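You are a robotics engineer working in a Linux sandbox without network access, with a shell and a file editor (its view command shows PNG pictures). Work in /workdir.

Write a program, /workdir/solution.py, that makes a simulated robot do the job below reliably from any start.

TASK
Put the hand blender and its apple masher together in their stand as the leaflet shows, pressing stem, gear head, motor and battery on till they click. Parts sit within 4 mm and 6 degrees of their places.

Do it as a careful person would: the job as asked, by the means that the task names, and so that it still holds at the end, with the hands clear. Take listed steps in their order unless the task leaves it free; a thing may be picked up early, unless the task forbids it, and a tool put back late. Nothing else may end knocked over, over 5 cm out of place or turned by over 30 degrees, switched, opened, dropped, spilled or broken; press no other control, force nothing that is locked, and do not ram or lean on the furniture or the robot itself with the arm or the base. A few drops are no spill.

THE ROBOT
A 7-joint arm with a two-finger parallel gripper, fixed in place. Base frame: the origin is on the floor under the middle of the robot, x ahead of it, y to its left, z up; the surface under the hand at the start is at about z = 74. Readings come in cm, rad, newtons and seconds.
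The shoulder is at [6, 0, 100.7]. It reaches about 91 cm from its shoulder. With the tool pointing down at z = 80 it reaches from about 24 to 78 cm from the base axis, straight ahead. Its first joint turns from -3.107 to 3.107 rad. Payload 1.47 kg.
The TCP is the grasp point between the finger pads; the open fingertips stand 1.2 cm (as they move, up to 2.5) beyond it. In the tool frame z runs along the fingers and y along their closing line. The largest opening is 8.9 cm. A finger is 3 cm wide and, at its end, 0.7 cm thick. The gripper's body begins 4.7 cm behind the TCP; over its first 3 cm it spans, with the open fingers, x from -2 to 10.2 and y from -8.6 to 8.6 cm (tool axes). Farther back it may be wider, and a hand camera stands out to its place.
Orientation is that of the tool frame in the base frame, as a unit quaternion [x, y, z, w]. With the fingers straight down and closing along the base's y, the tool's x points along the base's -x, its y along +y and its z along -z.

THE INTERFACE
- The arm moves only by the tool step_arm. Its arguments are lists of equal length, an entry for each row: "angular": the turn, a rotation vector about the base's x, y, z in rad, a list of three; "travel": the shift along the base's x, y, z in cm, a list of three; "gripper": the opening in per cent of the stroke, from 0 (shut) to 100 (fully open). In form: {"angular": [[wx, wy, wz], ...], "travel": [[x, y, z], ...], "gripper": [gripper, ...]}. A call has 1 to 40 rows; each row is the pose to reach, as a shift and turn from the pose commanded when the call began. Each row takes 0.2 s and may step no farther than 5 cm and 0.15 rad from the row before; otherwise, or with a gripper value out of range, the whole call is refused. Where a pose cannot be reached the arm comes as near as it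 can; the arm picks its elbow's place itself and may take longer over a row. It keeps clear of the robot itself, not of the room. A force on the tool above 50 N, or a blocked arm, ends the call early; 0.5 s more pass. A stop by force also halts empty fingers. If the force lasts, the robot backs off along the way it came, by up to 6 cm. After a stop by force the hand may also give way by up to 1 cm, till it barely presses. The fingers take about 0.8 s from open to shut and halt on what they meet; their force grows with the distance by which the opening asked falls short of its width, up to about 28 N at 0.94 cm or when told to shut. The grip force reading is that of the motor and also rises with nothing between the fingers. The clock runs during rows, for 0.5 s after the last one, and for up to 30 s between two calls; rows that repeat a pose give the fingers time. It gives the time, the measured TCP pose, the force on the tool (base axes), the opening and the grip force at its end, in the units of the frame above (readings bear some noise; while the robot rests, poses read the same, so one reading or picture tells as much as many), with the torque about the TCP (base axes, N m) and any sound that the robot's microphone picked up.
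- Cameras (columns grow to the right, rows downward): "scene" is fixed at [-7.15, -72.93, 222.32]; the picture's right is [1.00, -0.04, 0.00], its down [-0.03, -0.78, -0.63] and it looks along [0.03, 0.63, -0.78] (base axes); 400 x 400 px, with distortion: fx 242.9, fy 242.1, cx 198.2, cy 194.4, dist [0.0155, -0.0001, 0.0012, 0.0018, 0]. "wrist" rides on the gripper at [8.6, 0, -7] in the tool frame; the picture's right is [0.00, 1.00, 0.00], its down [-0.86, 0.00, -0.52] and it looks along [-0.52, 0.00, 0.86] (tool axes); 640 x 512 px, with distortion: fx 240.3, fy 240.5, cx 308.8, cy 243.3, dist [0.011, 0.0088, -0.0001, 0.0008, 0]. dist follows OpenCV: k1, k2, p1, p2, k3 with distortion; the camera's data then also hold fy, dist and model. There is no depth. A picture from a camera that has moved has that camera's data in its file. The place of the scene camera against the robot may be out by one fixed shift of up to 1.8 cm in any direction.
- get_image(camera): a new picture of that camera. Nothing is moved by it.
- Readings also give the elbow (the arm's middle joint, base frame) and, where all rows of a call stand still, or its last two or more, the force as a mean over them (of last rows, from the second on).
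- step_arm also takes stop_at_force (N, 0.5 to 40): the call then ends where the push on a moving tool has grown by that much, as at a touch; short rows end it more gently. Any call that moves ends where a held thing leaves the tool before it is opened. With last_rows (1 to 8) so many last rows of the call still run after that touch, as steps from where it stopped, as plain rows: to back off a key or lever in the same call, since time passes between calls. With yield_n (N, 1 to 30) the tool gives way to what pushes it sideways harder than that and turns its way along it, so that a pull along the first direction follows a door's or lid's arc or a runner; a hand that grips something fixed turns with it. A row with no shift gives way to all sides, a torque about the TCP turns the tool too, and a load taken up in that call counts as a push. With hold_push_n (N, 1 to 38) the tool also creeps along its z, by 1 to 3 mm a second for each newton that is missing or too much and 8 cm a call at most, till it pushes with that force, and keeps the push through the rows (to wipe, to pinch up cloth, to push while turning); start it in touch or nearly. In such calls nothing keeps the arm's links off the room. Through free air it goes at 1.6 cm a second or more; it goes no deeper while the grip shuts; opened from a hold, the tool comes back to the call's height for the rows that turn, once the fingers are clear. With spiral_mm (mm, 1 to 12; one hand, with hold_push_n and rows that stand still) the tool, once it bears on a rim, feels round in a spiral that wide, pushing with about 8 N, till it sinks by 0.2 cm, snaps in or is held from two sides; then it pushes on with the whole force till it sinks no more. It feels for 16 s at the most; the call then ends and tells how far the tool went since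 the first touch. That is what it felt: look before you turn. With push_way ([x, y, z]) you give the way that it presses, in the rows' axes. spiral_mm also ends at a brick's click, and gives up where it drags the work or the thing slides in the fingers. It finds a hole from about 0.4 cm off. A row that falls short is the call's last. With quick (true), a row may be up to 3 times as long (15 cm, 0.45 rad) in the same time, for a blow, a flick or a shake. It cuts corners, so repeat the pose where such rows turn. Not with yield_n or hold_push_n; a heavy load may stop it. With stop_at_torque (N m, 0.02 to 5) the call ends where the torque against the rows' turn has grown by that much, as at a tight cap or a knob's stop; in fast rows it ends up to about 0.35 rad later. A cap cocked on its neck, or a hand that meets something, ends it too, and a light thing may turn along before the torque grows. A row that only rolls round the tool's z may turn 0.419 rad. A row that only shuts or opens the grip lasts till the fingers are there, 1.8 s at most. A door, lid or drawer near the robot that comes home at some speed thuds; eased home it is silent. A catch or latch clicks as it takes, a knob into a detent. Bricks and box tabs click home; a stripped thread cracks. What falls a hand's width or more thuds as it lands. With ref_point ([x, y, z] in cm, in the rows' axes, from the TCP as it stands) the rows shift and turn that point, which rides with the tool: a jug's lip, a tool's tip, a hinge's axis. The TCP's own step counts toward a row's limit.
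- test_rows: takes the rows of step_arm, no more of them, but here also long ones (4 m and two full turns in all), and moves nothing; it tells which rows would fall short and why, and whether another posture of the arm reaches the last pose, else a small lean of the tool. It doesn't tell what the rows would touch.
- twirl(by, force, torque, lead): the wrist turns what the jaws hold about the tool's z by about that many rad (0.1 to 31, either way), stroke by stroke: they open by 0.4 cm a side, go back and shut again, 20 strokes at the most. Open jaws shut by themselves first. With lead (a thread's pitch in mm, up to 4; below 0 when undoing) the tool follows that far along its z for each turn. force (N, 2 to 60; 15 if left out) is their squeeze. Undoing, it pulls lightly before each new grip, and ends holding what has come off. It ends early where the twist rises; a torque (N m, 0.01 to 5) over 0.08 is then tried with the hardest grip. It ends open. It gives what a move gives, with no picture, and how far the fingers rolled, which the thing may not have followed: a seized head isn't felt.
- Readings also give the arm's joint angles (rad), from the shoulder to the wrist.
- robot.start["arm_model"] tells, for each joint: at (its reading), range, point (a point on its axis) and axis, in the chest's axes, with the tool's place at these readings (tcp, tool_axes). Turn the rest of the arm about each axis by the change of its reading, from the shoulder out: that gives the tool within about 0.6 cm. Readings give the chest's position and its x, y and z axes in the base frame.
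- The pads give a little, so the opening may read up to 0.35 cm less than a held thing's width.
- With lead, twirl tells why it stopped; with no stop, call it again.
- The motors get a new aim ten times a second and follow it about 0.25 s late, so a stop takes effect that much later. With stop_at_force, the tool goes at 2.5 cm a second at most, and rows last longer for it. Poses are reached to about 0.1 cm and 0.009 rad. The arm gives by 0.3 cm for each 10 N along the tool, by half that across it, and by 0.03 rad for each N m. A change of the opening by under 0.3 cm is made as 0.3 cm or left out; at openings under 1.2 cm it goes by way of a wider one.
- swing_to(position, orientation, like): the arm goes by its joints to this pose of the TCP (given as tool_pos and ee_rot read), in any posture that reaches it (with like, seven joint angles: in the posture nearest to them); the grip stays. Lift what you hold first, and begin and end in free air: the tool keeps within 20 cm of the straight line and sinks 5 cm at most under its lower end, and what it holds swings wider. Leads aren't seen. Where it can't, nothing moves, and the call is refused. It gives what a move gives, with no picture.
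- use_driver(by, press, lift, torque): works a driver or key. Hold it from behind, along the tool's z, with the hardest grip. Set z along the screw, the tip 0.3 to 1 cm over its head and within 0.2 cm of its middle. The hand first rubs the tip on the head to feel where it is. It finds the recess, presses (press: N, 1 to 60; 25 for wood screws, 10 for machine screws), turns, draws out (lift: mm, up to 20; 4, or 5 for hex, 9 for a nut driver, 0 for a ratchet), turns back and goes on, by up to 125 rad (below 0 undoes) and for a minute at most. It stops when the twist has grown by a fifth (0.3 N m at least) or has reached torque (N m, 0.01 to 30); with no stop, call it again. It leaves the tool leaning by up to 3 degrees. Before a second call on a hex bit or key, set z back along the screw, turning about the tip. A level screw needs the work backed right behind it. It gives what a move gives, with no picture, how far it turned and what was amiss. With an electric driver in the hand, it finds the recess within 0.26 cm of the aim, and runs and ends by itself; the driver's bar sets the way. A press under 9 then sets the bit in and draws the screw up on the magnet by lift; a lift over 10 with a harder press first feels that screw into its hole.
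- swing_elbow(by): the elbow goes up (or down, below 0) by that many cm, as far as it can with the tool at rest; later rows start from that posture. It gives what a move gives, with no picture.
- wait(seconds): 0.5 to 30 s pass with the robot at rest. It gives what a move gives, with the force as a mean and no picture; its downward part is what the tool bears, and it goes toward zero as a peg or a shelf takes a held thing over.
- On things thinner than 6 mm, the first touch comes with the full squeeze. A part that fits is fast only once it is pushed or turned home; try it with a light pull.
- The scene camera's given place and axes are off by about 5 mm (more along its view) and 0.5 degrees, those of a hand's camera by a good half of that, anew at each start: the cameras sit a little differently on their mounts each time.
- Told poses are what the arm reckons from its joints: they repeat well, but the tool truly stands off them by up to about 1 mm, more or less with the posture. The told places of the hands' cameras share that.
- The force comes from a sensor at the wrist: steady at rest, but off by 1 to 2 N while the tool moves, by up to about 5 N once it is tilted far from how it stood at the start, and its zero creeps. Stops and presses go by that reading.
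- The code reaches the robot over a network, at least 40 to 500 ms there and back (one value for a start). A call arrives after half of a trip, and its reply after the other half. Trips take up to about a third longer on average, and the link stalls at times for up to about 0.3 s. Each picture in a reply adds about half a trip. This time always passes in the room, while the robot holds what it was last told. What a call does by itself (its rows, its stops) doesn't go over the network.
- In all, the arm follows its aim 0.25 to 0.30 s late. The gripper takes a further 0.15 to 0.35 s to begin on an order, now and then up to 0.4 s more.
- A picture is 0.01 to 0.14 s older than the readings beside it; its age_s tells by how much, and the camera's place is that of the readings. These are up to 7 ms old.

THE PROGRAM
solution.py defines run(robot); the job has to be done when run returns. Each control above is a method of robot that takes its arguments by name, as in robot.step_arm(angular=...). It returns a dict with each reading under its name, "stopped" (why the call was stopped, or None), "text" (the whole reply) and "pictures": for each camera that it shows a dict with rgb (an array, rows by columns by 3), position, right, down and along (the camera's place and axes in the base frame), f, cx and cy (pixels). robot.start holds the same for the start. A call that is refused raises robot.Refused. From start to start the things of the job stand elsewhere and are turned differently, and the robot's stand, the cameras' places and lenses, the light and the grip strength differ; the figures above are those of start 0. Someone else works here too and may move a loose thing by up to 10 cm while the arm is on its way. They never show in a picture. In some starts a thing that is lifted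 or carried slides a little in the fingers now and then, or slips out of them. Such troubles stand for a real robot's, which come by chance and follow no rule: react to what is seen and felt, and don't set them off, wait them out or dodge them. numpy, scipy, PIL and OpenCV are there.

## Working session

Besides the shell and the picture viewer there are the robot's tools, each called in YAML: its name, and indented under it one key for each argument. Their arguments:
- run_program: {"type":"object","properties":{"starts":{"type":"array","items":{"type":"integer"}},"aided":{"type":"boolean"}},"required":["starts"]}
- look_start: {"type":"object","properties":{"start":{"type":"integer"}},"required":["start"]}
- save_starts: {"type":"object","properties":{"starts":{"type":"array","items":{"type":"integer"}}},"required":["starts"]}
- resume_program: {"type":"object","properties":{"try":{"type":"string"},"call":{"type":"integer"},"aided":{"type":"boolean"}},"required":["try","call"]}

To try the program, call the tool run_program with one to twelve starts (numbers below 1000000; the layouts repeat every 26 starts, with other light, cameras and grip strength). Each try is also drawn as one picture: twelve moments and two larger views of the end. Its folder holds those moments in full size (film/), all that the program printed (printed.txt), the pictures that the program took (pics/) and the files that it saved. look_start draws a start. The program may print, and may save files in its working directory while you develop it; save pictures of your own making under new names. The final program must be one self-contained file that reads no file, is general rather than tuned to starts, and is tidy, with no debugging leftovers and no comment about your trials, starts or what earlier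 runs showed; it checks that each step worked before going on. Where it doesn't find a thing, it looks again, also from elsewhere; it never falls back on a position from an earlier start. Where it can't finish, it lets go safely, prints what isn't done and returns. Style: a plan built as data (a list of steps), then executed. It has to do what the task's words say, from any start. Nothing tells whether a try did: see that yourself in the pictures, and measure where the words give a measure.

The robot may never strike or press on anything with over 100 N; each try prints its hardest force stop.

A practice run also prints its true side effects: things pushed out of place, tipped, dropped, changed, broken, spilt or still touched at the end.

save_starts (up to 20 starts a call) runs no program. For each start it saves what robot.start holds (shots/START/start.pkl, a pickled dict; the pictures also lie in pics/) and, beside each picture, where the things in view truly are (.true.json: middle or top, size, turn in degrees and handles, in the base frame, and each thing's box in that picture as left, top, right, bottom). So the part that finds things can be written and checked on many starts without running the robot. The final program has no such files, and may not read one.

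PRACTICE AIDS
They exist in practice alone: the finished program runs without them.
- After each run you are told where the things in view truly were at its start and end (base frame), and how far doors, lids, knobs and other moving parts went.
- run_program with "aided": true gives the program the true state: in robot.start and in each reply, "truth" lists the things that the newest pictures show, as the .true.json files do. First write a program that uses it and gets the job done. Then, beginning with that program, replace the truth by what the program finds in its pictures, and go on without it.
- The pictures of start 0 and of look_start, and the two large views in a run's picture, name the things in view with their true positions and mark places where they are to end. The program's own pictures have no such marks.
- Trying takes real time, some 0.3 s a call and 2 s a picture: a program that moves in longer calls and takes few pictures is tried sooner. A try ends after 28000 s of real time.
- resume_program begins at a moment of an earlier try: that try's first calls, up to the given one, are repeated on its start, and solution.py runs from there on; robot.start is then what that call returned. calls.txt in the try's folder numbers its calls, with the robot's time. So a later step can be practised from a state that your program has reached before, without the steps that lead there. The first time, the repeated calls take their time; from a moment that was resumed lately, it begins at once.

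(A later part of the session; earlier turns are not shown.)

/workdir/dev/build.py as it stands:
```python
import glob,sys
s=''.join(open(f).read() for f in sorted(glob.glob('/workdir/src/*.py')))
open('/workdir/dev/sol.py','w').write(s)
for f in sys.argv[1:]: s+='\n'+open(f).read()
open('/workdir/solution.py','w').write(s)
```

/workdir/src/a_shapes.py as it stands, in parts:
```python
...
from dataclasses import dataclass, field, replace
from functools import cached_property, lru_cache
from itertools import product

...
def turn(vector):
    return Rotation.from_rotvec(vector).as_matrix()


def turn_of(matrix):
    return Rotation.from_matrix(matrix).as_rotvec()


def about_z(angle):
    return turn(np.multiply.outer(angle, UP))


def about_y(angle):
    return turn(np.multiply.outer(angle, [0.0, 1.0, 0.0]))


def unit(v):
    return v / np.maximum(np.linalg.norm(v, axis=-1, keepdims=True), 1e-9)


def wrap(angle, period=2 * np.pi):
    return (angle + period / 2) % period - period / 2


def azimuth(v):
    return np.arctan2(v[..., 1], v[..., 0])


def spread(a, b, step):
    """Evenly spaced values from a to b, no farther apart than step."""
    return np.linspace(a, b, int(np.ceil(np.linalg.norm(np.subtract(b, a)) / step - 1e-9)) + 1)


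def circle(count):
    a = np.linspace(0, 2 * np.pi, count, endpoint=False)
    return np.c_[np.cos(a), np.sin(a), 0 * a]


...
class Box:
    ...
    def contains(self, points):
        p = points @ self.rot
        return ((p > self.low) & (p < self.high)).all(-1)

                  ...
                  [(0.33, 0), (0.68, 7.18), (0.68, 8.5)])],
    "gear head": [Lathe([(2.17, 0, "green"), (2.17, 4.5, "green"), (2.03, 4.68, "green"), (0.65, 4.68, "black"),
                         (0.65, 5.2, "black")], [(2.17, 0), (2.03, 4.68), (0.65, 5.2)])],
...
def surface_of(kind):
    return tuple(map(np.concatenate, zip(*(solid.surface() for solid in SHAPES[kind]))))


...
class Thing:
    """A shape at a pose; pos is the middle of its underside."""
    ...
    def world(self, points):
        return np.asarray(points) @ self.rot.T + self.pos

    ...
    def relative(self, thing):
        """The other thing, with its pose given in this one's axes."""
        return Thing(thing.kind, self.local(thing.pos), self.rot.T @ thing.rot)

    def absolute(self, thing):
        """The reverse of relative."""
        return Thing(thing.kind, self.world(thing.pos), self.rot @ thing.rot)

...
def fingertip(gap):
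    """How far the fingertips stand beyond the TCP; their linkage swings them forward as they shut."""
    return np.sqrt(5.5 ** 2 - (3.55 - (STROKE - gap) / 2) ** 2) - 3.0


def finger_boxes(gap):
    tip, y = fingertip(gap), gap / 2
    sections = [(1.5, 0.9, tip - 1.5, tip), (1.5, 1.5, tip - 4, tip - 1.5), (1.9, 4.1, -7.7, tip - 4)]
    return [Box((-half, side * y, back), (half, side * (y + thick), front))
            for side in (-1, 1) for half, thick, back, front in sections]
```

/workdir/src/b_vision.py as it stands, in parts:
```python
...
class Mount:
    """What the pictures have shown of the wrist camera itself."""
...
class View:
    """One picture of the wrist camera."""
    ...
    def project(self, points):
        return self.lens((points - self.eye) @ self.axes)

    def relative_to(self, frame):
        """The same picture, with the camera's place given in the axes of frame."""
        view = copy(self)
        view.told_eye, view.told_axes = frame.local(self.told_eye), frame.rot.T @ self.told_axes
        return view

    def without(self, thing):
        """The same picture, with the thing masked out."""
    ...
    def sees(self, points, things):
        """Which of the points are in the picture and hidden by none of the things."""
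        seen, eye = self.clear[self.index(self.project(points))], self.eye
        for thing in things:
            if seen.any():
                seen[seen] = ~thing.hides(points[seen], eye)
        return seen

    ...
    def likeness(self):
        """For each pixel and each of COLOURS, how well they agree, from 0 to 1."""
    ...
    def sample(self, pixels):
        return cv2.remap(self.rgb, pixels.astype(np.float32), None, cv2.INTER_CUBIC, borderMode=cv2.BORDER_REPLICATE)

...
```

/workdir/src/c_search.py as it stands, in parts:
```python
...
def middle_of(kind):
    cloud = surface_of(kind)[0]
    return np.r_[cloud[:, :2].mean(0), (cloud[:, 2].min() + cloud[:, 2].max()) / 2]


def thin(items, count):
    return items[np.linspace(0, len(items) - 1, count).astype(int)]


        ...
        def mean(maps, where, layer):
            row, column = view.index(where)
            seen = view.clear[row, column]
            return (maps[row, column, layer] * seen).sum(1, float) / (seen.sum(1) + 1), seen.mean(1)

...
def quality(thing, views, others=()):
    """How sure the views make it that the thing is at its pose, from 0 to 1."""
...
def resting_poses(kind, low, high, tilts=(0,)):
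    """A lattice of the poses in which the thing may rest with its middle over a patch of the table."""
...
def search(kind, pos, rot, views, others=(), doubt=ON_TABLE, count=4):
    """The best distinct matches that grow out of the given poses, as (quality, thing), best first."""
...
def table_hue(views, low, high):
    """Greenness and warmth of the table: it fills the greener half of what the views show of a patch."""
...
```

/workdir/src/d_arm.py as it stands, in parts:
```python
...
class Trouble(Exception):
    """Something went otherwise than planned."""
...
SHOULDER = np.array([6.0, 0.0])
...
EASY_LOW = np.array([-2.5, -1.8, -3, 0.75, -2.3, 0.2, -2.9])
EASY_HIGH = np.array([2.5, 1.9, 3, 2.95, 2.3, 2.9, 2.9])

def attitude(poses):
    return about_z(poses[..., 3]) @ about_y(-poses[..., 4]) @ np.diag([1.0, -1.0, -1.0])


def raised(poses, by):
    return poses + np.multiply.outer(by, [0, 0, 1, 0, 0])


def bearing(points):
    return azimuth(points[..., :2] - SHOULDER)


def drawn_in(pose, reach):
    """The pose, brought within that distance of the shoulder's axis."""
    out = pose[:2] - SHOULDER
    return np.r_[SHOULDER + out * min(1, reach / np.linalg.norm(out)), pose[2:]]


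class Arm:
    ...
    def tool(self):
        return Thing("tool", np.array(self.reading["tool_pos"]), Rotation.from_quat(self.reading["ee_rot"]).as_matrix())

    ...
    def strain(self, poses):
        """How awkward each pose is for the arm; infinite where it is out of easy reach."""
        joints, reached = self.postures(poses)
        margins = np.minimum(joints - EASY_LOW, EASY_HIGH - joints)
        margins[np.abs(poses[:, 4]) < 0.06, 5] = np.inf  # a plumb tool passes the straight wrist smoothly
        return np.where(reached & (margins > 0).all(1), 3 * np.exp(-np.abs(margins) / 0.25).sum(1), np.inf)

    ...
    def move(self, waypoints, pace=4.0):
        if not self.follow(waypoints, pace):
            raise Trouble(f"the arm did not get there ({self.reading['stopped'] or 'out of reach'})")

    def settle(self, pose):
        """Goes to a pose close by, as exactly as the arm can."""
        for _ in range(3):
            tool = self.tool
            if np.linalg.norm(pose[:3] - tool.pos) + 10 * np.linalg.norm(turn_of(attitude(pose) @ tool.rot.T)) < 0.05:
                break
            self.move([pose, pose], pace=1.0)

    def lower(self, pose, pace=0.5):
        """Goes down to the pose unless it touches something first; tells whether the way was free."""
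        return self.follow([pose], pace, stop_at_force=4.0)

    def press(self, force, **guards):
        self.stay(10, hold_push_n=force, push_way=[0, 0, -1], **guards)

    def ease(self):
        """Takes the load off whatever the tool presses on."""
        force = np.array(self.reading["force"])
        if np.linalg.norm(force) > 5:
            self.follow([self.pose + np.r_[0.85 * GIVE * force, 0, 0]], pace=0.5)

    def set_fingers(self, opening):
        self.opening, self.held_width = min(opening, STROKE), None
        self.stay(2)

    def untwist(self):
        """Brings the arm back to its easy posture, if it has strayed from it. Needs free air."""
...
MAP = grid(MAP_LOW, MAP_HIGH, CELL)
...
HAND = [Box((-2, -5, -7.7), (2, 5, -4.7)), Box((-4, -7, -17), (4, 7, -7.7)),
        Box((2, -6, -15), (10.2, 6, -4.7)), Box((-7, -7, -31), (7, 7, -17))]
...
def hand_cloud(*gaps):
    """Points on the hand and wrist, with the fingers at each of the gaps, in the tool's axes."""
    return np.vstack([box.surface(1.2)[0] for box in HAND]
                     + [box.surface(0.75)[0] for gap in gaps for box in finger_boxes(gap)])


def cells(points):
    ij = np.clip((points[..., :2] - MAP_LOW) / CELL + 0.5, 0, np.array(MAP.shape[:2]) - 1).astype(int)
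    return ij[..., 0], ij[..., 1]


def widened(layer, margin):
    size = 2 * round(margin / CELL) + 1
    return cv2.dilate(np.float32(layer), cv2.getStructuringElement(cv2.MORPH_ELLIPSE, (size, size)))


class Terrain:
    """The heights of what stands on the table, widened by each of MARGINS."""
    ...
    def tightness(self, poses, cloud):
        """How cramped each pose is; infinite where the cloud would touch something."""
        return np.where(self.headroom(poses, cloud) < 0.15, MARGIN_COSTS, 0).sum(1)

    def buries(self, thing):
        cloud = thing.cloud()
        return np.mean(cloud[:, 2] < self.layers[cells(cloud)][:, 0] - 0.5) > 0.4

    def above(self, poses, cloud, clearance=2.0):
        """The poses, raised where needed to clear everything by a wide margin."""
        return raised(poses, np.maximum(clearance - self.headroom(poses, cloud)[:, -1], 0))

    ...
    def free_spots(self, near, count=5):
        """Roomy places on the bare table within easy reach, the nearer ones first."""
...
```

```bash
cd /workdir && python3 - <<'E'
p='/workdir/src/d_arm.py'; s=open(p).read()
s=s.replace('''        margins[np.abs(poses[:, 4]) < 0.06, 5] = np.inf  # a plumb tool passes the straight wrist smoothly
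''','').replace("3, 2.95, 2.3","3, 3.13, 2.3")
open(p,'w').write(s)
E
cat > src/e_scene.py <<'E'


# ---------------------------------------------------------------- the scene

TABLE_PATCH = np.array([[24.0, -48.0], [88.0, 52.0]])
MIDDLE_PATCH = np.array([[38.0, -20.0], [68.0, 28.0]])
BACK_PATCH = np.array([[55.0, -40.0], [110.0, 100.0]])
RODS = {"first rod": (3.0, 0, 0.5), "second rod": (-3.0, 0, 0.5)}  # their places in the holder
# The tilts, in degrees, at which a part comes to rest when it has fallen over.
FALLEN = {"cage": (90, 180), "paddle": (111, 180), "stem": (103,), "rod": (87,), "gear head": (90, 180),
          "foot": (95,), "motor": (90,), "battery": (90, 180)}
GONE, LIKELY, SURE = 0.15, 0.33, 0.55  # qualities of a match


def patch_around(point, radius):
    return point[:2] + np.array([[-radius], [radius]])


def centre_of(thing):
    return thing.world(middle_of(thing.kind))


def doubt_of(thing):
    return ANYHOW if thing.tilt > DEG else ON_TABLE


class Scene:
    """What is known of the things on the table."""

    def __init__(self):
        self.things = {}  # by name; neither the held part nor those that are missing
        self.last_seen = {}  # where things were when they went missing
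        self.carriers = {}  # for a part, the stand or holder that it sits in and moves with
        self.bare = np.zeros(MAP.shape[:2], bool)  # where no unknown thing covers the table

    def others(self, name=None):
        return [thing for key, thing in self.things.items() if key != name]

    def terrain(self, *without):
        clutter = widened(widened(self.bare, 1.0) == 0, 1.0)
        return Terrain([thing for name, thing in self.things.items() if name not in without], clutter)

    def riders(self, name):
        return [rider for rider, carrier in self.carriers.items() if carrier == name]

    def put(self, name, thing):
        for rider in self.riders(name):
            self.things[rider] = thing.absolute(self.things[name].relative(self.things[rider]))
        self.things[name] = thing
        self.bare[cells(thing.cloud())] = True

    def remove(self, name):
        self.carriers.pop(name, None)
        self.last_seen[name] = centre_of(self.things[name])
        return self.things.pop(name)

    def note_bare_table(self, view):
        where = view.index(view.project(MAP))
        self.bare |= view.clear[where] & (view.likeness[(*where, 0)] > 0.5)

    def refit(self, name, thing, views):
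        thing = replace(thing)
        fit([thing], views, self.others(name), doubt_of(thing))
        return quality(thing, views, self.others(name)), thing

    def confirm(self, name, views, least=LIKELY):
        """Refines the thing's pose, and tells whether the views bear it out."""
        match, thing = self.refit(name, self.things[name], views)
        if match >= least:
            self.put(name, thing)
        return match >= least

    def find(self, name, views, patch, fallen=False, least=LIKELY):
        """Searches a patch of the table for the thing, and tells whether it is there."""
        kind = name if name in SHAPES else name.split()[-1]
        others = self.others(name)
        found = search(kind, *resting_poses(kind, *patch), views, others) if kind != "rod" else []
        if name in self.things:
            found.append(self.refit(name, self.things[name], views))
        if fallen and kind in FALLEN:
            pos, rot = resting_poses(kind, *patch, (0, *FALLEN[kind]))
            found += [(0.95 * match, thing) for match, thing in search(kind, pos, rot, views, others, ANYHOW, 8)]
        terrain = self.terrain(name, *self.riders(name))
        found = [(match, thing) for match, thing in found if match >= least and not terrain.buries(thing)]
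        if found:
            self.put(name, max(found, key=lambda pair: pair[0])[1])
        return bool(found)

    def track(self, name, views):
        """Tells whether the thing is where it was or close by, and notes its place."""
        return self.confirm(name, views, SURE) or self.find(name, views, patch_around(self.things[name].pos, 12))

    def review(self, views, fallen=False):
        """Follows up the loose things that should be in plain sight but are not."""
        for name, thing in list(self.things.items()):
            outline = thin(thing.cloud(), 40)
            showing = [view for view in views if view.sees(outline, self.others(name)).mean() > 0.5]
            if name not in self.carriers and showing and self.refit(name, thing, showing)[0] < GONE:
                self.find(name, views, patch_around(centre_of(thing), 13), fallen)


BUTTON_HEIGHT, BAND_RADIUS = 8.3, 2.41


def find_button(motor, view, others):
    """Turns the motor so that its -y faces its button, and tells whether the view shows that."""
    angles = np.arange(0, 360) * DEG

    def lightness(size, radius):
        across, up, _ = size * circle(12).T
        around = angles[:, None] + across / BAND_RADIUS
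        points = motor.pos + np.dstack([radius * np.cos(around), radius * np.sin(around), 0 * around + BUTTON_HEIGHT + up])
        seen = view.sees(points.reshape(-1, 3), [motor, *others]).reshape(around.shape).all(1)
        return np.log(view.sample(view.project(points)).mean(2) + 8), seen

    (spot, spot_seen), (band, band_seen) = lightness(0.7, BAND_RADIUS + 0.1), lightness(1.15, BAND_RADIUS)
    contrast = (spot.mean(1) - spot.std(1) - band.mean(1)) * (spot_seen & band_seen)
    if contrast.max() > 0.15:
        middle = np.angle(np.exp(1j * angles[contrast > 0.5 * contrast.max()]).sum())
        motor.rot = about_z(middle + np.pi / 2)
    return contrast.max() > 0.15
E
cat > src/f_grasps.py <<'E'


# ---------------------------------------------------------------- grasps

@dataclass(frozen=True)
class Grip:
    heights: tuple  # places on the part's axis that the pads may take, the best first
    width: float
    bite: float  # how far the fingertips should reach past that place
    rights_itself: float  # the lean, in degrees, from which the part safely drops back on its base
    period: float = 15  # the turn, in degrees, after which it looks the same again


GRIPS = {
    "cage": Grip((2.9, 0.8), 8.0, 1.1, 30),
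    "paddle": Grip((2.7, 3.1), 1.8, 0.95, 30, 120),
    "stem": Grip((9.3,), 3.8, 1.9, 12),
    "rod": Grip((7.85,), 1.36, 1.0, 0),
    "gear head": Grip((3.2, 1.4), 4.34, 1.6, 18),
    "foot": Grip((12.05,), 4.18, 1.9, 8),
    "motor": Grip((9.3, 10.0, 5.0), 4.82, 1.7, 8, 360),
    "battery": Grip((3.0, 1.4), 4.76, 1.4, 18),
}
PITCHES = np.arange(-70, 91, 10) * DEG
UPRIGHT_PITCHES = np.array([0, 15, 30, 40]) * DEG


def open_gap(kind):
    return min(GRIPS[kind].width + 2.0, STROKE)


def release_gap(kind):
    return min(GRIPS[kind].width + 1.0, STROKE)


def headings_at(point, through):
    """Headings all round, one of them the given one, unwound to suit the arm at that point."""
    return bearing(point) + wrap(through - bearing(point) + np.arange(24) * 15 * DEG)


def tool_at(pose):
    return Thing("tool", pose[:3], attitude(pose))


def untouchable(kind, button_known):
    """The points of a part that the hand must stay off, with a guard over the motor's button."""
    points = thin(surface_of(kind)[0], 700)
    if kind != "motor":
        return points
    guard = (BAND_RADIUS + 0.3) * circle(72)
    if button_known:
        guard = guard[np.abs(azimuth(guard) + np.pi / 2) < 36 * DEG]
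    return np.vstack([points] + [guard + (BUTTON_HEIGHT + z) * UP for z in (-1, 0, 1)])


def grasps(part):
    """The poses in which the tool might take the part, and what speaks against each."""
    grip, axis = GRIPS[part.kind], part.rot[:, 2]
    if abs(axis[2]) > np.cos(8 * DEG):
        headings, pitches = headings_at(part.pos, bearing(part.pos) + 7 * DEG), UPRIGHT_PITCHES
    else:
        headings, pitches = headings_at(part.pos, azimuth(axis))[::12], PITCHES
    rank, share, heading, pitch = np.array(list(product(range(len(grip.heights)), (1, 0.65, 0.4), headings, pitches))).T
    poses = np.c_[part.world(np.outer(np.take(grip.heights, rank.astype(int)), UP)), heading, pitch]
    poses[:, :3] -= attitude(poses)[:, :, 2] * (fingertip(grip.width) - share * grip.bite)[:, None]
    return poses, 2 * (rank > 0) + 8 * (1 - share)


def is_clean(in_hand, button_known):
    """Whether nothing but the pads would touch a part that is held like this."""
    points = in_hand.world(untouchable(in_hand.kind, button_known))
    boxes = HAND + finger_boxes(GRIPS[in_hand.kind].width + 0.3) + finger_boxes(open_gap(in_hand.kind))
    return not any(box.contains(points + shift * UP).any() for box in boxes for shift in (0, -0.2))


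def holding_poses(in_hand, place, headings, lean=0.0):
    """The tool's poses that bring the held part's underside to a place, its top leaning toward the heading."""
    pitch = wrap(np.arctan2(in_hand.rot[0, 2], -in_hand.rot[2, 2]) - lean)
    poses = np.c_[np.zeros((len(headings), 3)), headings, np.full(len(headings), pitch)]
    poses[:, :3] = place - attitude(poses) @ in_hand.pos
    return poses


class Planner:
    """Weighs the ways to take a part and to put it down."""

    def __init__(self, arm, terrain):
        self.arm, self.terrain = arm, terrain

    def cost(self, poses, cloud, start):
        """What speaks against going to each of the poses from start."""
        cost = self.arm.strain(poses) + 0.25 * np.abs(poses[:, 3] - start[3]) + 2 * np.abs(poses[:, 4])
        reached = np.isfinite(cost)
        if reached.any():
            cost[reached] += self.terrain.tightness(poses[reached], cloud)
        return cost

    def seating(self, in_hand, start, seat, slack):
        """The cost, heading and height of release of the best way to bring the held part to its seat."""
        grip = GRIPS[in_hand.kind]
        level = tool_at(holding_poses(in_hand, seat.pos, [0.0])[0]).absolute(in_hand)
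        as_shown = azimuth(seat.rot[:, 0]) - azimuth(level.rot[:, 0])
        headings = headings_at(seat.pos, as_shown)
        poses = holding_poses(in_hand, seat.pos, headings)
        unlike = np.abs(wrap(headings - as_shown, grip.period * DEG)) > DEG
        cloud = hand_cloud(grip.width, release_gap(in_hand.kind))
        options = []
        for height in spread(0, slack, 0.6):
            options += zip(self.cost(raised(poses, height), cloud, start) + 4 * unlike + 3 * height, headings, repeat(height))
        return min(options)

    def setting_down(self, in_hand, start, spots):
        """The cost and pose of the best way to put the held part on the table: upright, or else lying handily."""
        kind, options = in_hand.kind, []
        grip, lying = GRIPS[kind], FALLEN[kind][0]
        leans = {} if kind == "rod" else {0: 0, grip.rights_itself: 4, -grip.rights_itself: 4}
        for (rank, spot), (lean, penalty) in product(enumerate(spots), {**leans, lying: 25, -lying: 25}.items()):
            headings = headings_at(spot, bearing(spot))
            rot = about_y(lean * DEG)
            shift = np.r_[-(rot @ middle_of(kind))[:2], -(surface_of(kind)[0] @ rot[2]).min() if lean else 0]
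            poses = holding_poses(in_hand, spot + about_z(headings) @ shift, headings, lean * DEG)
            cost = self.cost(poses, hand_cloud(grip.width, open_gap(kind)), start) + penalty + 0.3 * rank
            lengthwise = np.abs(np.cos(headings - bearing(spot))) * (abs(lean) == lying)
            options += zip(cost + 5 * lengthwise, poses)
        return min(options, key=lambda option: option[0])

    def best_grasp(self, part, button_known, onward):
        """The index among the part's grasps of the best one; onward gives the cost of putting it down again."""
        poses, cost = grasps(part)
        cost = cost + self.cost(poses, hand_cloud(GRIPS[part.kind].width, open_gap(part.kind)), self.arm.pose)
        options = []
        for index in np.argsort(cost)[:np.isfinite(cost).sum()]:
            if options and (cost[index] > min(options)[0] or len(options) > 30):
                break
            in_hand = tool_at(poses[index]).relative(part)
            total = cost[index] + onward(in_hand, poses[index])[0] if is_clean(in_hand, button_known) else np.inf
            if np.isfinite(total):
                options.append((total, index))
        return min(options)[1] if options else None
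E
cat > src/g_job.py <<'E'


# ---------------------------------------------------------------- the job

@dataclass(frozen=True)
class Step:
    part: str
    onto: str
    seat: tuple  # where the part's underside ends, in the axes of what it goes onto
    depth: float  # how far it slides in after it could first catch on a rim
    slack: float = 0.0  # how far above its seat it may be let go
    clicks: bool = False


PLAN = [
    Step("cage", "stand", (BIG_RING, 0, PLATE), depth=1.2, slack=0.4),
    Step("paddle", "cage", (0, 0, 0.4), depth=3.2, slack=0.6),
    Step("stem", "cage", (0, 0, 3.0), depth=0.8, clicks=True),
    Step("first rod", "stem", (0, 0, 4.15), depth=7.15, slack=1.8),
    Step("gear head", "stem", (0, 0, 9.78), depth=2.9, clicks=True),
    Step("foot", "stand", (SMALL_RING, 0, PLATE), depth=2.4, slack=0.4),
    Step("second rod", "foot", (0, 0, 6.95), depth=7.15, slack=1.8),
    Step("motor", "foot", (0, 0, 12.65), depth=2.9, clicks=True),
    Step("battery", "motor", (0, 0, 10.62), depth=1.5, clicks=True),
]

LANDMARKS = ["stand", "cage", "stem", "gear head", "holder"]
DOWNWARD = 30 * DEG  # the pitch at which the camera looks straight down
SURVEY = np.array([[x, y, z, heading * DEG, DOWNWARD] for x, y, z, heading in [
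    (35, -18, 104, 0), (56, -20, 104, 0), (52, -12, 102, 90), (56, 22, 104, 0), (52, 16, 102, -90), (35, 20, 104, 0)]])
SECOND_SURVEY = np.array([[x, y, 99, heading * DEG, DOWNWARD] for x, y, heading in [
    (40, 34, 40), (60, 30, 60), (64, 2, 0), (42, 0, 0), (62, -28, -60), (40, -32, -40)]])
CRUISE = TABLE + 19  # the empty hand passes over every loose part at this height
PRESS = 28.0
ACTIONS_PER_STEP = 16


class Job:
    def __init__(self, robot):
        self.robot, self.arm, self.scene, self.mount = robot, Arm(robot), Scene(), Mount()
        self.held, self.in_hand = None, None  # the held part's name, and its pose in the tool's axes
        self.bound_for_seat = False  # or else for a free spot on the table
        self.button_known = False
        self.misses = 0
        self.done = []

    # ------------------------------------------------------------ going and looking

    def riding_cloud(self):
        cloud = hand_cloud(round(self.arm.gap), round(self.arm.opening))
        return np.vstack([cloud, self.in_hand.cloud()]) if self.held else cloud

    def travel(self, goal):
        """Goes to a pose, over whatever is in the way."""
        arm, terrain, cloud = self.arm, self.scene.terrain(), self.riding_cloud()
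        start = arm.pose
        far = np.linalg.norm((goal - start)[:2]) > 13
        pace, floor = (3.0, TABLE) if self.held else (4.0, CRUISE if far else min(start[2], goal[2]))
        plumb = [1, 1, 1, 1, 0]
        for stops in ([], [drawn_in(start, 58), drawn_in(goal, 58)], [drawn_in(p, 58) * plumb for p in (start, goal)]):
            route = terrain.route([start, *stops, goal], cloud, pace, floor)
            if np.isfinite(arm.strain(route[2:])).all():
                break
        arm.move(route, pace)

    def picture(self):
        reply = self.robot.get_image(camera="wrist")
        return View(reply["pictures"]["wrist"], self.arm.gap, self.mount)

    def past_load(self, view):
        return view.without(self.arm.tool.absolute(self.in_hand)) if self.held else view

    def go_near(self, pose):
        """Goes to a pose in free air, or as close to it as the arm easily gets."""
        reaches = np.linalg.norm(pose[:2] - SHOULDER) - np.arange(0, 25, 1.5)
        poses = self.scene.terrain().above(np.array([drawn_in(pose, r) for r in reaches]), self.riding_cloud(), 1.5)
        self.travel(poses[np.isfinite(self.arm.strain(poses)).argmax()])

    def look_from(self, poses):
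        views = []
        for pose in poses:
            self.go_near(pose)
            views.append(self.past_load(self.picture()))
        return views

    def look_around(self, point, height=TABLE + 21):
        """Three views of a point, from different sides."""
        reach = np.clip(np.linalg.norm(point[:2] - SHOULDER), 30, 64)
        x, y = SHOULDER + reach * unit(point[:2] - SHOULDER)
        sides = np.array([-110, 0, 110]) * DEG * (1 if self.arm.pose[3] < bearing(point) else -1)
        return self.look_from([np.array([x, y, height, bearing(point) + side, 8 * DEG]) for side in sides])

    def survey(self):
        """Finds the things, and from their pictures the camera's exact place on the hand."""
        arm, scene = self.arm, self.scene
        poses = SURVEY if arm.pose[1] < 0 else SURVEY[::-1]
        arm.move([raised(arm.pose, 108 - arm.pose[2]), raised(poses[0], 4)])
        arm.untwist()
        views = []
        for pose in poses:
            arm.move([pose, pose])
            views.append(self.picture())
        self.mount.table_hue = table_hue(views, *MIDDLE_PATCH)
        for name in ("leaflet", "other leaflet"):
            scene.find(name, views, BACK_PATCH, least=0.2)
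        for name in LANDMARKS:
            scene.find(name, views, TABLE_PATCH)
        fit(scene.others(), views, calibrate=True)
        for name in [*LANDMARKS, "motor", "battery", "paddle", "foot"]:
            if name not in scene.things and not scene.find(name, views, TABLE_PATCH):
                self.seek(name)
        views += self.look_around(scene.things["stand"].pos, CRUISE)
        fit([thing for thing in scene.others() if thing.kind != "leaflet"], views, calibrate=True)
        for view in views:
            scene.note_bare_table(view)
        for name, place in RODS.items():
            scene.things[name] = scene.things["holder"].absolute(Thing("rod", np.array(place)))
            scene.carriers[name] = "holder"

    def seek(self, name):
        """Looks for a missing thing: around its last place, then all over the table."""
        scene = self.scene
        near = centre_of(scene.things[name]) if name in scene.things else scene.last_seen.get(name)
        if not self.held:
            self.arm.opening = STROKE
        if near is not None:
            views = self.look_around(near)
            scene.review(views, fallen=True)
            if scene.find(name, views, patch_around(near, 16), fallen=True):
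                return
        for poses in (SECOND_SURVEY, SURVEY):
            if scene.find(name, self.look_from(poses), TABLE_PATCH, fallen=True):
                return
        raise Trouble(f"the {name} is nowhere to be seen")

    def view_from_above(self, point, pose):
        """Takes a picture with the tool turned as in pose and the camera over the point."""
        back = CAMERA[0] + 12 * min(np.sin(pose[4]), 0)
        self.go_near(np.r_[point[:2] - back * about_z(pose[3])[:2, 0], pose[2:]])
        return self.picture()

    def look_for_button(self):
        motor = self.scene.things["motor"]
        headings = headings_at(motor.pos, bearing(motor.pos) + 45 * DEG)[::6]
        for heading in sorted(headings, reverse=self.arm.pose[3] > bearing(motor.pos)):
            views = self.look_from([np.r_[motor.pos + about_z(heading) @ [4, 0, 18], heading, 0]])
            self.relocate("motor", views)
            motor = self.scene.things["motor"]
            if find_button(motor, views[0], self.scene.others("motor")):
                return True
        return False

    def relocate(self, name, views):
        """Brings the place of a thing up to date from views that should show it."""
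        scene = self.scene
        carrier = scene.carriers.get(name)
        if carrier == "holder" or (carrier and not scene.confirm(name, views, SURE)):
            scene.track(carrier, views)
        if not (scene.confirm(name, views) if carrier else scene.track(name, views)):
            if name in self.done or scene.riders(name):
                self.seek(carrier or name)
            else:
                scene.remove(name)
            raise Trouble(f"the {name} is not where it was")

    def seat_of(self, step):
        return Thing("seat", self.scene.things[step.onto].world(step.seat), self.scene.things["stand"].rot)

    # ------------------------------------------------------------ taking a part

    def choose_grasp(self, step):
        scene, part = self.scene, self.scene.things[step.part]
        planner = Planner(self.arm, scene.terrain(step.part))
        index = None
        if part.tilt < 30 * DEG or part.kind == "rod":
            index = planner.best_grasp(part, self.button_known, partial(planner.seating, seat=self.seat_of(step), slack=step.slack))
        self.bound_for_seat = index is not None
        if index is None:
            spots = planner.terrain.free_spots(centre_of(part), 3)
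            index = planner.best_grasp(part, self.button_known, partial(planner.setting_down, spots=spots))
        if index is None:
            scene.remove(step.part)
            raise Trouble("the hand cannot get at it")
        return index

    def pick(self, step):
        arm, scene, name = self.arm, self.scene, step.part
        self.button_known = name == "motor" and scene.things[name].tilt < DEG and self.look_for_button()
        index, planned = self.choose_grasp(step), scene.things[name]
        pose = grasps(planned)[0][index]
        in_hand = tool_at(pose).relative(planned)

        def aim(views):
            self.relocate(name, views)
            part = scene.things[name]
            if np.linalg.norm(part.pos - planned.pos) > 1.2 or part.rot[:, 2] @ planned.rot[:, 2] < 0.97:
                raise Trouble("it has moved")
            poses = grasps(part)[0]
            return poses[np.linalg.norm((poses - pose - np.r_[part.pos - planned.pos, 0, 0]) * [1, 1, 1, 9, 9], axis=1).argmin()]

        arm.opening = open_gap(planned.kind)
        views = [self.view_from_above(centre_of(planned), raised(pose, max(CRUISE - pose[2], 6)))]
        scene.review(views)
        pose = aim(views)
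        rise = max(planned.cloud()[:, 2].max() + 3.5 - pose[2], 3)
        self.travel(raised(pose, rise))
        views.append(self.picture())
        if scene.refit(name, scene.things[name], views[1:])[0] < GONE:
            raise Trouble("it has moved")
        pose = aim(views)
        arm.settle(raised(pose, rise))
        if not arm.lower(pose) and arm.pose[2] > pose[2] + 0.3:
            self.back_off(name)
            raise Trouble("the fingers touched something on their way down")
        arm.ease()
        in_hand = arm.tool.relative(scene.things[name])
        arm.set_fingers(0)
        if abs(arm.gap - GRIPS[planned.kind].width + 0.05) > 0.4:
            arm.set_fingers(open_gap(planned.kind))
            self.back_off(name)
            raise Trouble("the fingers did not close on it")
        scene.remove(name)
        self.held, self.in_hand, arm.held_width = name, clamped(in_hand), arm.gap
        self.misses = 0

    def back_off(self, name):
        self.scene.remove(name)
        self.arm.move([raised(self.arm.pose, 6)], pace=2.0)

    def check_hold(self, view):
        """Measures how the part sits in the fingers, and tells whether it has slid."""
        views, was = [view.relative_to(self.arm.tool)], self.in_hand
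        now = replace(was)
        fit([now], views, doubt=IN_FINGERS)
        match = quality(now, views)
        if match < SURE:
            match, now = max([(match, now), *search(was.kind, *slid_poses(was), views, doubt=IN_FINGERS)], key=lambda pair: pair[0])
        slid = match > max(quality(was, views) + 0.05, GONE) and np.linalg.norm(now.pos - was.pos) > 0.15
        if slid:
            self.in_hand = now
        return slid

    # ------------------------------------------------------------ putting it down

    def line_up(self, step):
        """Brings the held part over its seat; gives the tool's pose with the part seated, and the height of release."""
        arm, scene = self.arm, self.scene
        for _ in range(4):
            seat = self.seat_of(step)
            cost, heading, release = Planner(arm, scene.terrain()).seating(self.in_hand, arm.pose, seat, step.slack)
            if not np.isfinite(cost):
                break
            pose = holding_poses(self.in_hand, seat.pos, [heading])[0]
            view = self.view_from_above(seat.pos, raised(pose, step.depth + 2))
            slid = self.check_hold(view)
            self.relocate(step.onto, [self.past_load(view)])
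            place = self.seat_of(step).pos
            if slid or np.linalg.norm(place - seat.pos) > 1:
                continue
            pose = holding_poses(self.in_hand, place, [heading])[0]
            self.travel(raised(pose, step.depth + 0.8))
            arm.settle(raised(pose, step.depth + 0.8))
            if not self.check_hold(self.picture()):
                return pose, release
        self.bound_for_seat = False
        raise Trouble("it cannot be lined up as it is held")

    def insert(self, step):
        arm = self.arm
        pose, release = self.line_up(step)
        clicks = arm.clicks

        def height():
            return arm.pose[2] - pose[2]

        arm.lower(raised(pose, release or -0.3), pace=0.4)
        if step.clicks:
            arm.press(PRESS)
            if arm.clicks == clicks and height() > 0.3:
                arm.ease()
                arm.press(PRESS, spiral_mm=3)
        elif height() > step.slack + 0.2:
            arm.press(8, spiral_mm=3)
            if step.slack + 0.2 < height() < step.depth - 0.3:
                arm.ease()
                arm.lower(raised(arm.pose, release - height()), pace=0.4)
        arm.ease()
        clicked = arm.clicks > clicks
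        if not clicked and height() > step.slack + 0.3:
            self.misses += 1
            self.bound_for_seat = self.misses < 2
            arm.move([raised(arm.pose, step.depth + 1.5 - height())], pace=1.0)
            raise Trouble("it does not go in")
        self.let_go(release_gap(self.in_hand.kind))
        self.check_seated(step, clicked)

    def let_go(self, gap):
        """Opens the fingers and lifts them off the part."""
        arm, part = self.arm, self.arm.tool.absolute(self.in_hand)
        self.scene.last_seen[self.held], self.held = centre_of(part), None
        arm.set_fingers(gap)
        arm.move([raised(arm.pose, max(part.cloud()[:, 2].max() + 6 - arm.pose[2], 4))] * 2, pace=2.0)

    def check_seated(self, step, clicked):
        scene, seat = self.scene, self.seat_of(step)
        part = Thing(self.in_hand.kind, seat.pos, about_z(azimuth((self.arm.tool.rot @ self.in_hand.rot)[:, 0])))
        match, part = scene.refit(step.part, part, [self.picture()])
        if not clicked and (match < LIKELY or np.linalg.norm(part.pos - seat.pos) > 0.5):
            raise Trouble("it does not look seated")
        scene.things[step.part], scene.carriers[step.part] = part, "stand"
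        if step.clicks and not clicked:
            self.press_home(step)
        self.done.append(step.part)

    def press_home(self, step):
        """Presses a part that sits loosely in its place, with the fingertips."""
        self.scene.remove(step.part)
        raise Trouble("it did not click")

    def set_down(self):
        """Puts the held part on a free spot of the table, upright if that can be done."""
        arm, terrain = self.arm, self.scene.terrain()
        spots = terrain.free_spots(arm.pose[:3])
        self.travel(terrain.above(raised(arm.pose, 1)[None], self.riding_cloud())[0])
        self.check_hold(self.picture())
        for _ in range(3):
            cost, pose = Planner(arm, terrain).setting_down(self.in_hand, arm.pose, spots)
            if not np.isfinite(cost):
                raise Trouble("there is no room to put it down")
            self.travel(raised(pose, 2))
            if not self.check_hold(self.picture()):
                break
        arm.lower(raised(pose, -1.0), pace=0.3)
        arm.ease()
        self.let_go(open_gap(self.in_hand.kind))

    # ------------------------------------------------------------ the whole

    def carry_out(self, step):
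        """Works on a step till it is done, whatever state its part is in; tells whether it is."""
        for _ in range(ACTIONS_PER_STEP):
            try:
                if step.onto not in self.scene.things:
                    self.seek(step.onto)
                elif self.held and self.bound_for_seat:
                    self.insert(step)
                    return True
                elif self.held:
                    self.set_down()
                elif step.part in self.scene.things:
                    self.pick(step)
                else:
                    self.seek(step.part)
            except Trouble as trouble:
                print(f"{step.part}: {trouble}")
                if isinstance(trouble, Slipped):
                    self.scene.last_seen[step.part], self.held = self.arm.pose[:3], None
        return False

    def withdraw(self):
        """Puts down what is still held and takes the hand away."""
        with suppress(Trouble):
            if self.held:
                self.set_down()
        with suppress(Trouble):
            pose = drawn_in(self.arm.pose, 30)
            self.go_near(np.r_[pose[:2], TABLE + 40, pose[3], 0])


def run(robot):
    job = Job(robot)
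    try:
        job.survey()
        for step in PLAN:
            if not job.carry_out(step):
                break
    except Trouble as trouble:
        print(trouble)
    job.withdraw()
    left = [f"{step.part} onto {step.onto}" for step in PLAN if step.part not in job.done]
    print("Not done: " + ", ".join(left) if left else "The blender and the masher are assembled.")
E
cat >> src/f_grasps.py <<'E'


IN_FINGERS = (1, 0.01, 1, 1e-4, 0.2, 1e-4)


def clamped(in_hand):
    """Where the closing pads bring a part: its axis goes into the plane midway between them."""
    axis = in_hand.rot[:, 2]
    flat = unit(axis * [1, 0, 1])
    return Thing(in_hand.kind, in_hand.pos * [1, 0, 1], turn(np.cross(axis, flat)) @ in_hand.rot)


def slid_poses(in_hand):
    """The poses that a held part may take by sliding and swinging between the pads."""
    x, z, swing = np.array(list(product(spread(-1.5, 1.5, 0.5), spread(-1, 2.5, 0.5), spread(-90, 90, 4) * DEG))).T
    pads = (fingertip(GRIPS[in_hand.kind].width) - GRIPS[in_hand.kind].bite) * UP
    return about_y(swing) @ (in_hand.pos - pads) + pads + np.c_[x, 0 * x, z], about_y(swing) @ in_hand.rot
E
cat > dev/wrap.py <<'E'
# ---- dev logging wrapper (never part of the final file)
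import time as _time, traceback as _tb, pickle as _pk
np.set_printoptions(precision=2, suppress=True, linewidth=200)
_NM={'blender stand':'stand','mashing cage':'cage','mashing paddle':'paddle','drive rod':'rod','blending foot':'foot','masher stem':'stem','gear head':'gear head','motor unit':'motor','battery pack':'battery','rod holder':'holder'}
class _D: truth=[]; n=0; clock=0; f=None; job=None; tr={}; depth=0; hook=None
def _log(*a):
    _D.f.write(f'{_D.n:3d} {_D.clock:6.1f} '+' '*_D.depth+' '.join(str(x) for x in a)+'\n'); _D.f.flush()
class _Robot:
    def __init__(s,r): s._r=r; s.start=r.start; s.Refused=r.Refused
    def __getattr__(s,k):
        def call(**kw):
            if _D.hook: kw=_D.hook(k,kw) or kw
            o=getattr(s._r,k)(**kw); _D.n+=1; _D.clock=o.get('clock',_D.clock)
            if k=='get_image':
                _D.truth=o.get('truth',[]); j=_D.job
                _D.tr[_D.n]=dict(truth=_D.truth,gap=j.arm.gap,tool=(j.arm.tool.pos,j.arm.tool.rot),mount=(j.mount.error,j.mount.table_hue),held=j.held and (j.in_hand.kind,j.in_hand.pos,j.in_hand.rot),things={n:(t.kind,t.pos,t.rot) for n,t in j.scene.things.items()})
            g={a:b for a,b in kw.items() if a in('stop_at_force','hold_push_n','spiral_mm')}
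            ex={a:b for a,b in o.items() if a in('heard','the tool went since the first touch') or 'reach' in a}
            if g or ex or o.get('stopped') or k=='swing_to': _log('.',k[:5],g,o.get('tool_pos'),'F',o.get('force'),'gap',o.get('finger_gap'),(o.get('stopped') or '')[11:60],ex or '')
            o.pop('truth',None)
            return o
        return call
def _err(t):
    c=[x for x in _D.truth if _NM.get(x['name'])==t.kind]
    if not c: return ''
    def base(x):
        if x['tilt']>12: return np.array(x['centre'])-t.rot@middle_of(t.kind)
        return np.r_[np.array(x['centre'][:2])-(t.kind=='paddle')*.79*np.array([np.cos(x['yaw']*DEG),np.sin(x['yaw']*DEG)])-(t.rot@middle_of(t.kind))[:2]*(t.kind not in('stand','paddle')),x['foot_top_z'][0]]
    x=min(c,key=lambda x:np.linalg.norm(base(x)-t.pos))
    return f"err {t.pos-base(x)} tilt {t.tilt/DEG:.1f}/{x['tilt']}"+(f" yaw {azimuth(t.rot[:,0])/DEG:.0f}/{x['yaw']}" if t.kind in('motor','paddle','stand') else '')
def _wrap(cls,name,after=None,before=None):
    f=getattr(cls,name)
    def g(*a,**k):
        if before: _log(name,before(*a,**k))
        t=_time.process_time(); _D.depth+=1
        try: o=f(*a,**k)
        except Trouble as e:
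            if before: _log('!!',e)
            raise
        finally: _D.depth-=1
        if after:
            m=after(o,*a,**k)
            if m: _log(name,m,f'[{_time.process_time()-t:.1f}s]' if _time.process_time()-t>.5 else '')
        return o
    setattr(cls,name,g)
_rev=Scene.review
def _review(s,*a,**k):
    _D.quiet=True
    try: _rev(s,*a,**k)
    finally: _D.quiet=False
Scene.review=_review; _D.quiet=False
_wrap(Scene,'refit',lambda o,s,n,t,v: None if _D.quiet and o[0]>LIKELY else f'{n} v{len(v)} q {o[0]:.2f} {o[1].pos} d {o[1].pos-t.pos} {_err(o[1])}')
_wrap(Scene,'find',lambda o,s,n,v,*a,**k: f'{n} v{len(v)} '+(f'q {quality(s.things[n],v,s.others(n)):.2f} {s.things[n].pos} ax {s.things[n].rot[:,2]} {_err(s.things[n])}' if o else 'NOT FOUND'))
def _ch(o,j,view):
    V=[view.relative_to(j.arm.tool)]; t=replace(j.in_hand); fit([t],V,doubt=IN_FINGERS)
    ang=lambda t: np.arctan2(t.rot[0,2],-t.rot[2,2])/DEG
    return f"{'SLID' if o else ''} q {quality(j.in_hand,V):.2f} {j.in_hand.pos} {ang(j.in_hand):.1f} | fit q {quality(t,V):.2f} d {t.pos-j.in_hand.pos} {ang(t):.1f} | {_err(j.arm.tool.absolute(j.in_hand))}"
_wrap(Job,'check_hold',_ch)
_wrap(Job,'choose_grasp',lambda o,j,st: f'{grasps(j.scene.things[st.part])[0][o]/[1,1,1,DEG,DEG]} c {grasps(j.scene.things[st.part])[1][o]:.1f} seat {j.bound_for_seat} q {np.array(j.arm.reading["joint angles"])}')
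_wrap(Job,'line_up',lambda o,j,st: f'{o[0]/[1,1,1,DEG,DEG]} rel {o[1]:.1f} off {(j.arm.pose-o[0])[:2]} {turn_of(attitude(o[0])@j.arm.tool.rot.T)/DEG} q {np.array(j.arm.reading["joint angles"])}')
_wrap(Job,'look_for_button',lambda o,j: f'{o} {_err(j.scene.things["motor"])}')
_wrap(Job,'survey',lambda o,j: f'{j.mount.error*[1,1,1,100,100,100]}')
_wrap(Arm,'set_fingers',lambda o,a,g: f'{g:.1f} -> {a.gap} F {a.reading["force"]}' if g==0 else None)
for _n in('pick','insert','press_home'): _wrap(Job,_n,before=lambda j,st: st.part.upper())
_wrap(Job,'seek',before=lambda j,n: n); _wrap(Job,'set_down',before=lambda j: j.held)
_init=Job.__init__
def _i(s,r): _init(s,r); _D.job=s
Job.__init__=_i
_run=run
def run(robot):
    _D.f=open('log.txt','w')
    try: _run(_Robot(robot))
    except Exception: _log(_tb.format_exc()); print(_tb.format_exc()[-600:])
    _pk.dump(_D.tr,open('tr.pkl','wb')); _log('END cpu',_time.process_time()); print('calls',_D.n,'t',_D.clock)
E
python3 dev/build.py dev/wrap.py && python3 -c "import solution" && wc -l dev/sol.py
```

```text
1487 dev/sol.py
```

run_program:
  starts: [0,2]
  aided: true

```text
start 0: the program ran to its end; ended at 61 s after 20 calls; force stops 0; side effects: none; picture: runs/010_start0/film.png
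truly, at the start (base frame, cm): blender stand middle [54.9, 1.3, 75.9], turned -82.0 degrees; mashing cage middle [40.3, 9.1, 75.8], turned 74.0 degrees; mashing paddle middle [31.4, 23.8, 75.7], turned -137.0 degrees; drive rod middle [38.3, -4.9, 78.7], turned 75.0 degrees; blending foot middle [63.3, 19.9, 81.0], turned -40.0 degrees; masher stem middle [60.2, -26.7, 79.6], turned 118.0 degrees; gear head middle [41.3, 23.8, 76.6], turned -24.0 degrees; motor unit middle [59.4, 29.5, 80.0], turned 45.0 degrees; battery pack middle [49.3, -15.9, 76.3], turned -33.0 degrees; screw band middle [36.8, 38.9, 75.0], turned 90.0 degrees; screw band middle [45.5, 38.3, 75.0], turned 90.0 degrees; glass lid middle [39.1, 48.3, 75.4], turned 90.0 degrees; glass lid middle [46.9, 48.3, 75.4], turned 90.0 degrees; screw band middle [54.2, 38.9, 75.0], turned 90.0 degrees; lid board middle [50.8, 48.3, 74.4], turned 90.0 degrees; glass lid middle [54.7, 48.3, 75.4], turned 90.0 degrees
truly, at the end (base frame, cm): blender stand middle [54.9, 1.3, 75.9], turned -82.0 degrees; mashing cage middle [40.3, 9.1, 75.8], turned 74.0 degrees; drive rod middle [38.3, -4.9, 78.7], turned 75.0 degrees; blending foot middle [63.3, 19.9, 81.0], turned -40.0 degrees; drive rod middle [36.7, -10.7, 78.7], turned 75.0 degrees; masher stem middle [60.2, -26.7, 79.6], turned 118.0 degrees; battery pack middle [49.3, -15.9, 76.3], turned -33.0 degrees; rod holder middle [37.5, -7.8, 75.6], turned -105.0 degrees; leaflet middle [81.4, -2.3, 87.3], turned -91.0 degrees
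~~~^^^^^^
  File "solution.py", line 1524, in g
    try: o=f(*a,**k)
           ~^^^^^^^^
  File "solution.py", line 1295, in pick
    index, planned = self.choose_grasp(step), scene.things[name]
                     ~~~~~~~~~~~~~~~~~^^^^^^
  File "solution.py", line 1524, in g
    try: o=f(*a,**k)
           ~^^^^^^^^
  File "solution.py", line 1282, in choose_grasp
    index = planner.best_grasp(part, self.button_known, partial(planner.seating, seat=self.seat_of(step), slack=step.slack))
                                                        ^^^^^^^
NameError: name 'partial' is not defined

calls 20 t 61.1

start 2: the program ran to its end; ended at 59 s after 19 calls; force stops 0; side effects: none; picture: runs/010_start2/film.png
truly, at the start (base frame, cm): blender stand middle [53.9, -6.2, 75.9], turned -78.0 degrees; mashing cage middle [48.1, -26.8, 75.8], turned 38.0 degrees; mashing paddle middle [48.1, 21.7, 75.7], turned 109.0 degrees; drive rod middle [39.0, -11.1, 78.7], turned 89.0 degrees; blending foot middle [66.2, 4.2, 81.0], turned 176.0 degrees; drive rod middle [38.8, -17.1, 78.7], turned 89.0 degrees; masher stem middle [62.5, -32.0, 79.6], turned -21.0 degrees; gear head middle [34.4, 5.0, 76.6], turned -117.0 degrees; motor unit middle [50.7, 12.3, 80.0], turned -89.0 degrees; battery pack middle [37.1, -26.0, 76.3], turned -33.0 degrees; rod holder middle [38.9, -14.1, 75.6], turned -91.0 degrees
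truly, at the end (base frame, cm): blender stand middle [53.9, -6.2, 75.9], turned -78.0 degrees; mashing cage middle [48.1, -26.8, 75.8], turned 38.0 degrees; drive rod middle [39.0, -11.1, 78.7], turned 89.0 degrees; blending foot middle [66.2, 4.2, 81.0], turned 176.0 degrees; drive rod middle [38.8, -17.1, 78.7], turned 89.0 degrees; masher stem middle [62.5, -32.0, 79.6], turned -21.0 degrees; gear head middle [34.4, 5.0, 76.6], turned -117.0 degrees; motor unit middle [50.7, 12.3, 80.0], turned -89.0 degrees; battery pack middle [37.1, -26.0, 76.3], turned -33.0 degrees; rod holder middle [38.9, -14.1, 75.6], turned -91.0 degrees; leaflet middle [81.6, -2.5, 87.3], turned -93.0 degrees; screw band middle [54.2, 33.9, 75.0], turned 90.0 degrees; screw band middle [45.5, 33.3, 75.0], turned 90.0 degrees; screw band middle [62.9, 33.3, 75.0], turned 90.0 degrees
~~~^^^^^^
  File "solution.py", line 1524, in g
    try: o=f(*a,**k)
           ~^^^^^^^^
  File "solution.py", line 1295, in pick
    index, planned = self.choose_grasp(step), scene.things[name]
                     ~~~~~~~~~~~~~~~~~^^^^^^
  File "solution.py", line 1524, in g
    try: o=f(*a,**k)
           ~^^^^^^^^
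  File "solution.py", line 1282, in choose_grasp
    index = planner.best_grasp(part, self.button_known, partial(planner.seating, seat=self.seat_of(step), slack=step.slack))
                                                        ^^^^^^^
NameError: name 'partial' is not defined

calls 19 t 58.2
```

```bash
cd /workdir && sed -i 's/from functools import cached_property, lru_cache/from functools import cached_property, lru_cache, partial/; s/from itertools import product/from itertools import product, repeat/' src/a_shapes.py && wc -l src/*.py && cat runs/010_start0/log.txt; python3 -m pyflakes --version; cat > dev/lint.py <<'E'
import ast,builtins,sys,re
src=open('/workdir/dev/sol.py').read(); t=ast.parse(src)
defd=set(dir(builtins)); used=set()
for n in ast.walk(t):
    if isinstance(n,(ast.FunctionDef,ast.ClassDef)): defd.add(n.name)
    elif isinstance(n,ast.Name): (used if isinstance(n.ctx,ast.Load) else defd).add(n.id)
    elif isinstance(n,ast.arg): defd.add(n.arg)
    elif isinstance(n,ast.alias): defd.add(n.asname or n.name)
    elif isinstance(n,ast.ExceptHandler) and n.name: defd.add(n.name)
attrs={n.attr for n in ast.walk(t) if isinstance(n,ast.Attribute) and isinstance(n.ctx,ast.Load)}
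print('undefined',used-defd,'unused',{d for d in defd-used-attrs-set(dir(builtins)) if d not in('_','run','__init__')},'long',[i+1 for i,l in enumerate(src.split('\n')) if len(l)>120],len(src.split('\n')))
E
python3 dev/build.py dev/wrap.py; python3 dev/lint.py
```

```text
  246 src/a_shapes.py
  205 src/b_vision.py
  138 src/c_search.py
  240 src/d_arm.py
  121 src/e_scene.py
  156 src/f_grasps.py
  381 src/g_job.py
 1487 total
  2    8.2  . swing {} [35.01, 19.94, 107.95] F [-0.2, 0.0, 0.2] gap 8.87  
 14   28.0  find leaflet v6 q 0.55 [72.38 -2.18 74.  ] ax [-0. -0.  1.]  [3.0s]
 14   28.0  find other leaflet v6 q 0.31 [ 72.25 -10.99  74.  ] ax [-0. -0.  1.]  [0.8s]
 14   28.0  find stand v6 q 0.66 [55.04  1.38 74.02] ax [-0. -0.  1.] err [0.14 0.08 0.02] tilt 0.0/0 yaw -82/-82.0 [2.1s]
 14   28.0  find cage v6 q 0.58 [40.44  9.15 73.99] ax [-0.  0.  1.] err [ 0.14  0.05 -0.01] tilt 0.0/0 [0.9s]
 14   28.0  find stem v6 q 0.79 [ 60.3  -26.68  74.06] ax [-0.  0.  1.] err [0.1  0.03 0.06] tilt 0.0/0 [1.1s]
 14   28.0  find gear head v6 q 0.68 [41.43 23.97 73.99] ax [ 0. -0.  1.] err [ 0.13  0.17 -0.01] tilt 0.0/0 [1.1s]
 14   28.0  find holder v6 q 0.62 [37.5  -7.79 73.98] ax [-0.  0.  1.] err [ 0.    0.01 -0.02] tilt 0.0/0 [2.2s]
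 14   28.0  find motor v6 q 0.64 [59.55 29.59 73.99] ax [-0. -0.  1.] err [ 0.15  0.09 -0.01] tilt 0.0/0 yaw 9/45.0 [1.3s]
 14   28.0  find battery v6 q 0.58 [ 49.43 -15.85  73.96] ax [-0.  0.  1.] err [ 0.13  0.05 -0.04] tilt 0.0/0 [1.2s]
 14   28.0  find paddle v6 q 0.64 [32.09 24.4  73.98] ax [0. 0. 1.] err [ 0.11  0.06 -0.02] tilt 0.0/0 yaw 104/-137.0 [1.7s]
 14   28.0  find foot v6 q 0.47 [63.43 19.98 73.98] ax [ 0. -0.  1.] err [ 0.13  0.08 -0.02] tilt 0.0/0 [1.3s]
 20   61.1 survey [-0.02 -0.    0.31  0.08  0.1  -0.11] [20.1s]
 20   61.1 pick CAGE
 20   61.1 Traceback (most recent call last):
  File "solution.py", line 1560, in run
    try: _run(_Robot(robot))
         ~~~~^^^^^^^^^^^^^^^
  File "solution.py", line 1481, in run
    if not job.carry_out(step):
           ~~~~~~~~~~~~~^^^^^^
  File "solution.py", line 1457, in carry_out
    self.pick(step)
    ~~~~~~~~~^^^^^^
  File "solution.py", line 1524, in g
    try: o=f(*a,**k)
           ~^^^^^^^^
  File "solution.py", line 1295, in pick
    index, planned = self.choose_grasp(step), scene.things[name]
                     ~~~~~~~~~~~~~~~~~^^^^^^
  File "solution.py", line 1524, in g
    try: o=f(*a,**k)
           ~^^^^^^^^
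  File "solution.py", line 1282, in choose_grasp
    index = planner.best_grasp(part, self.button_known, partial(planner.seating, seat=self.seat_of(step), slack=step.slack))
                                                        ^^^^^^^
NameError: name 'partial' is not defined

 20   61.1 END cpu 20.552470665
undefined set() unused set() long [941, 1059, 1282, 1305, 1343] 1488
python3.13: No module named pyflakes
```

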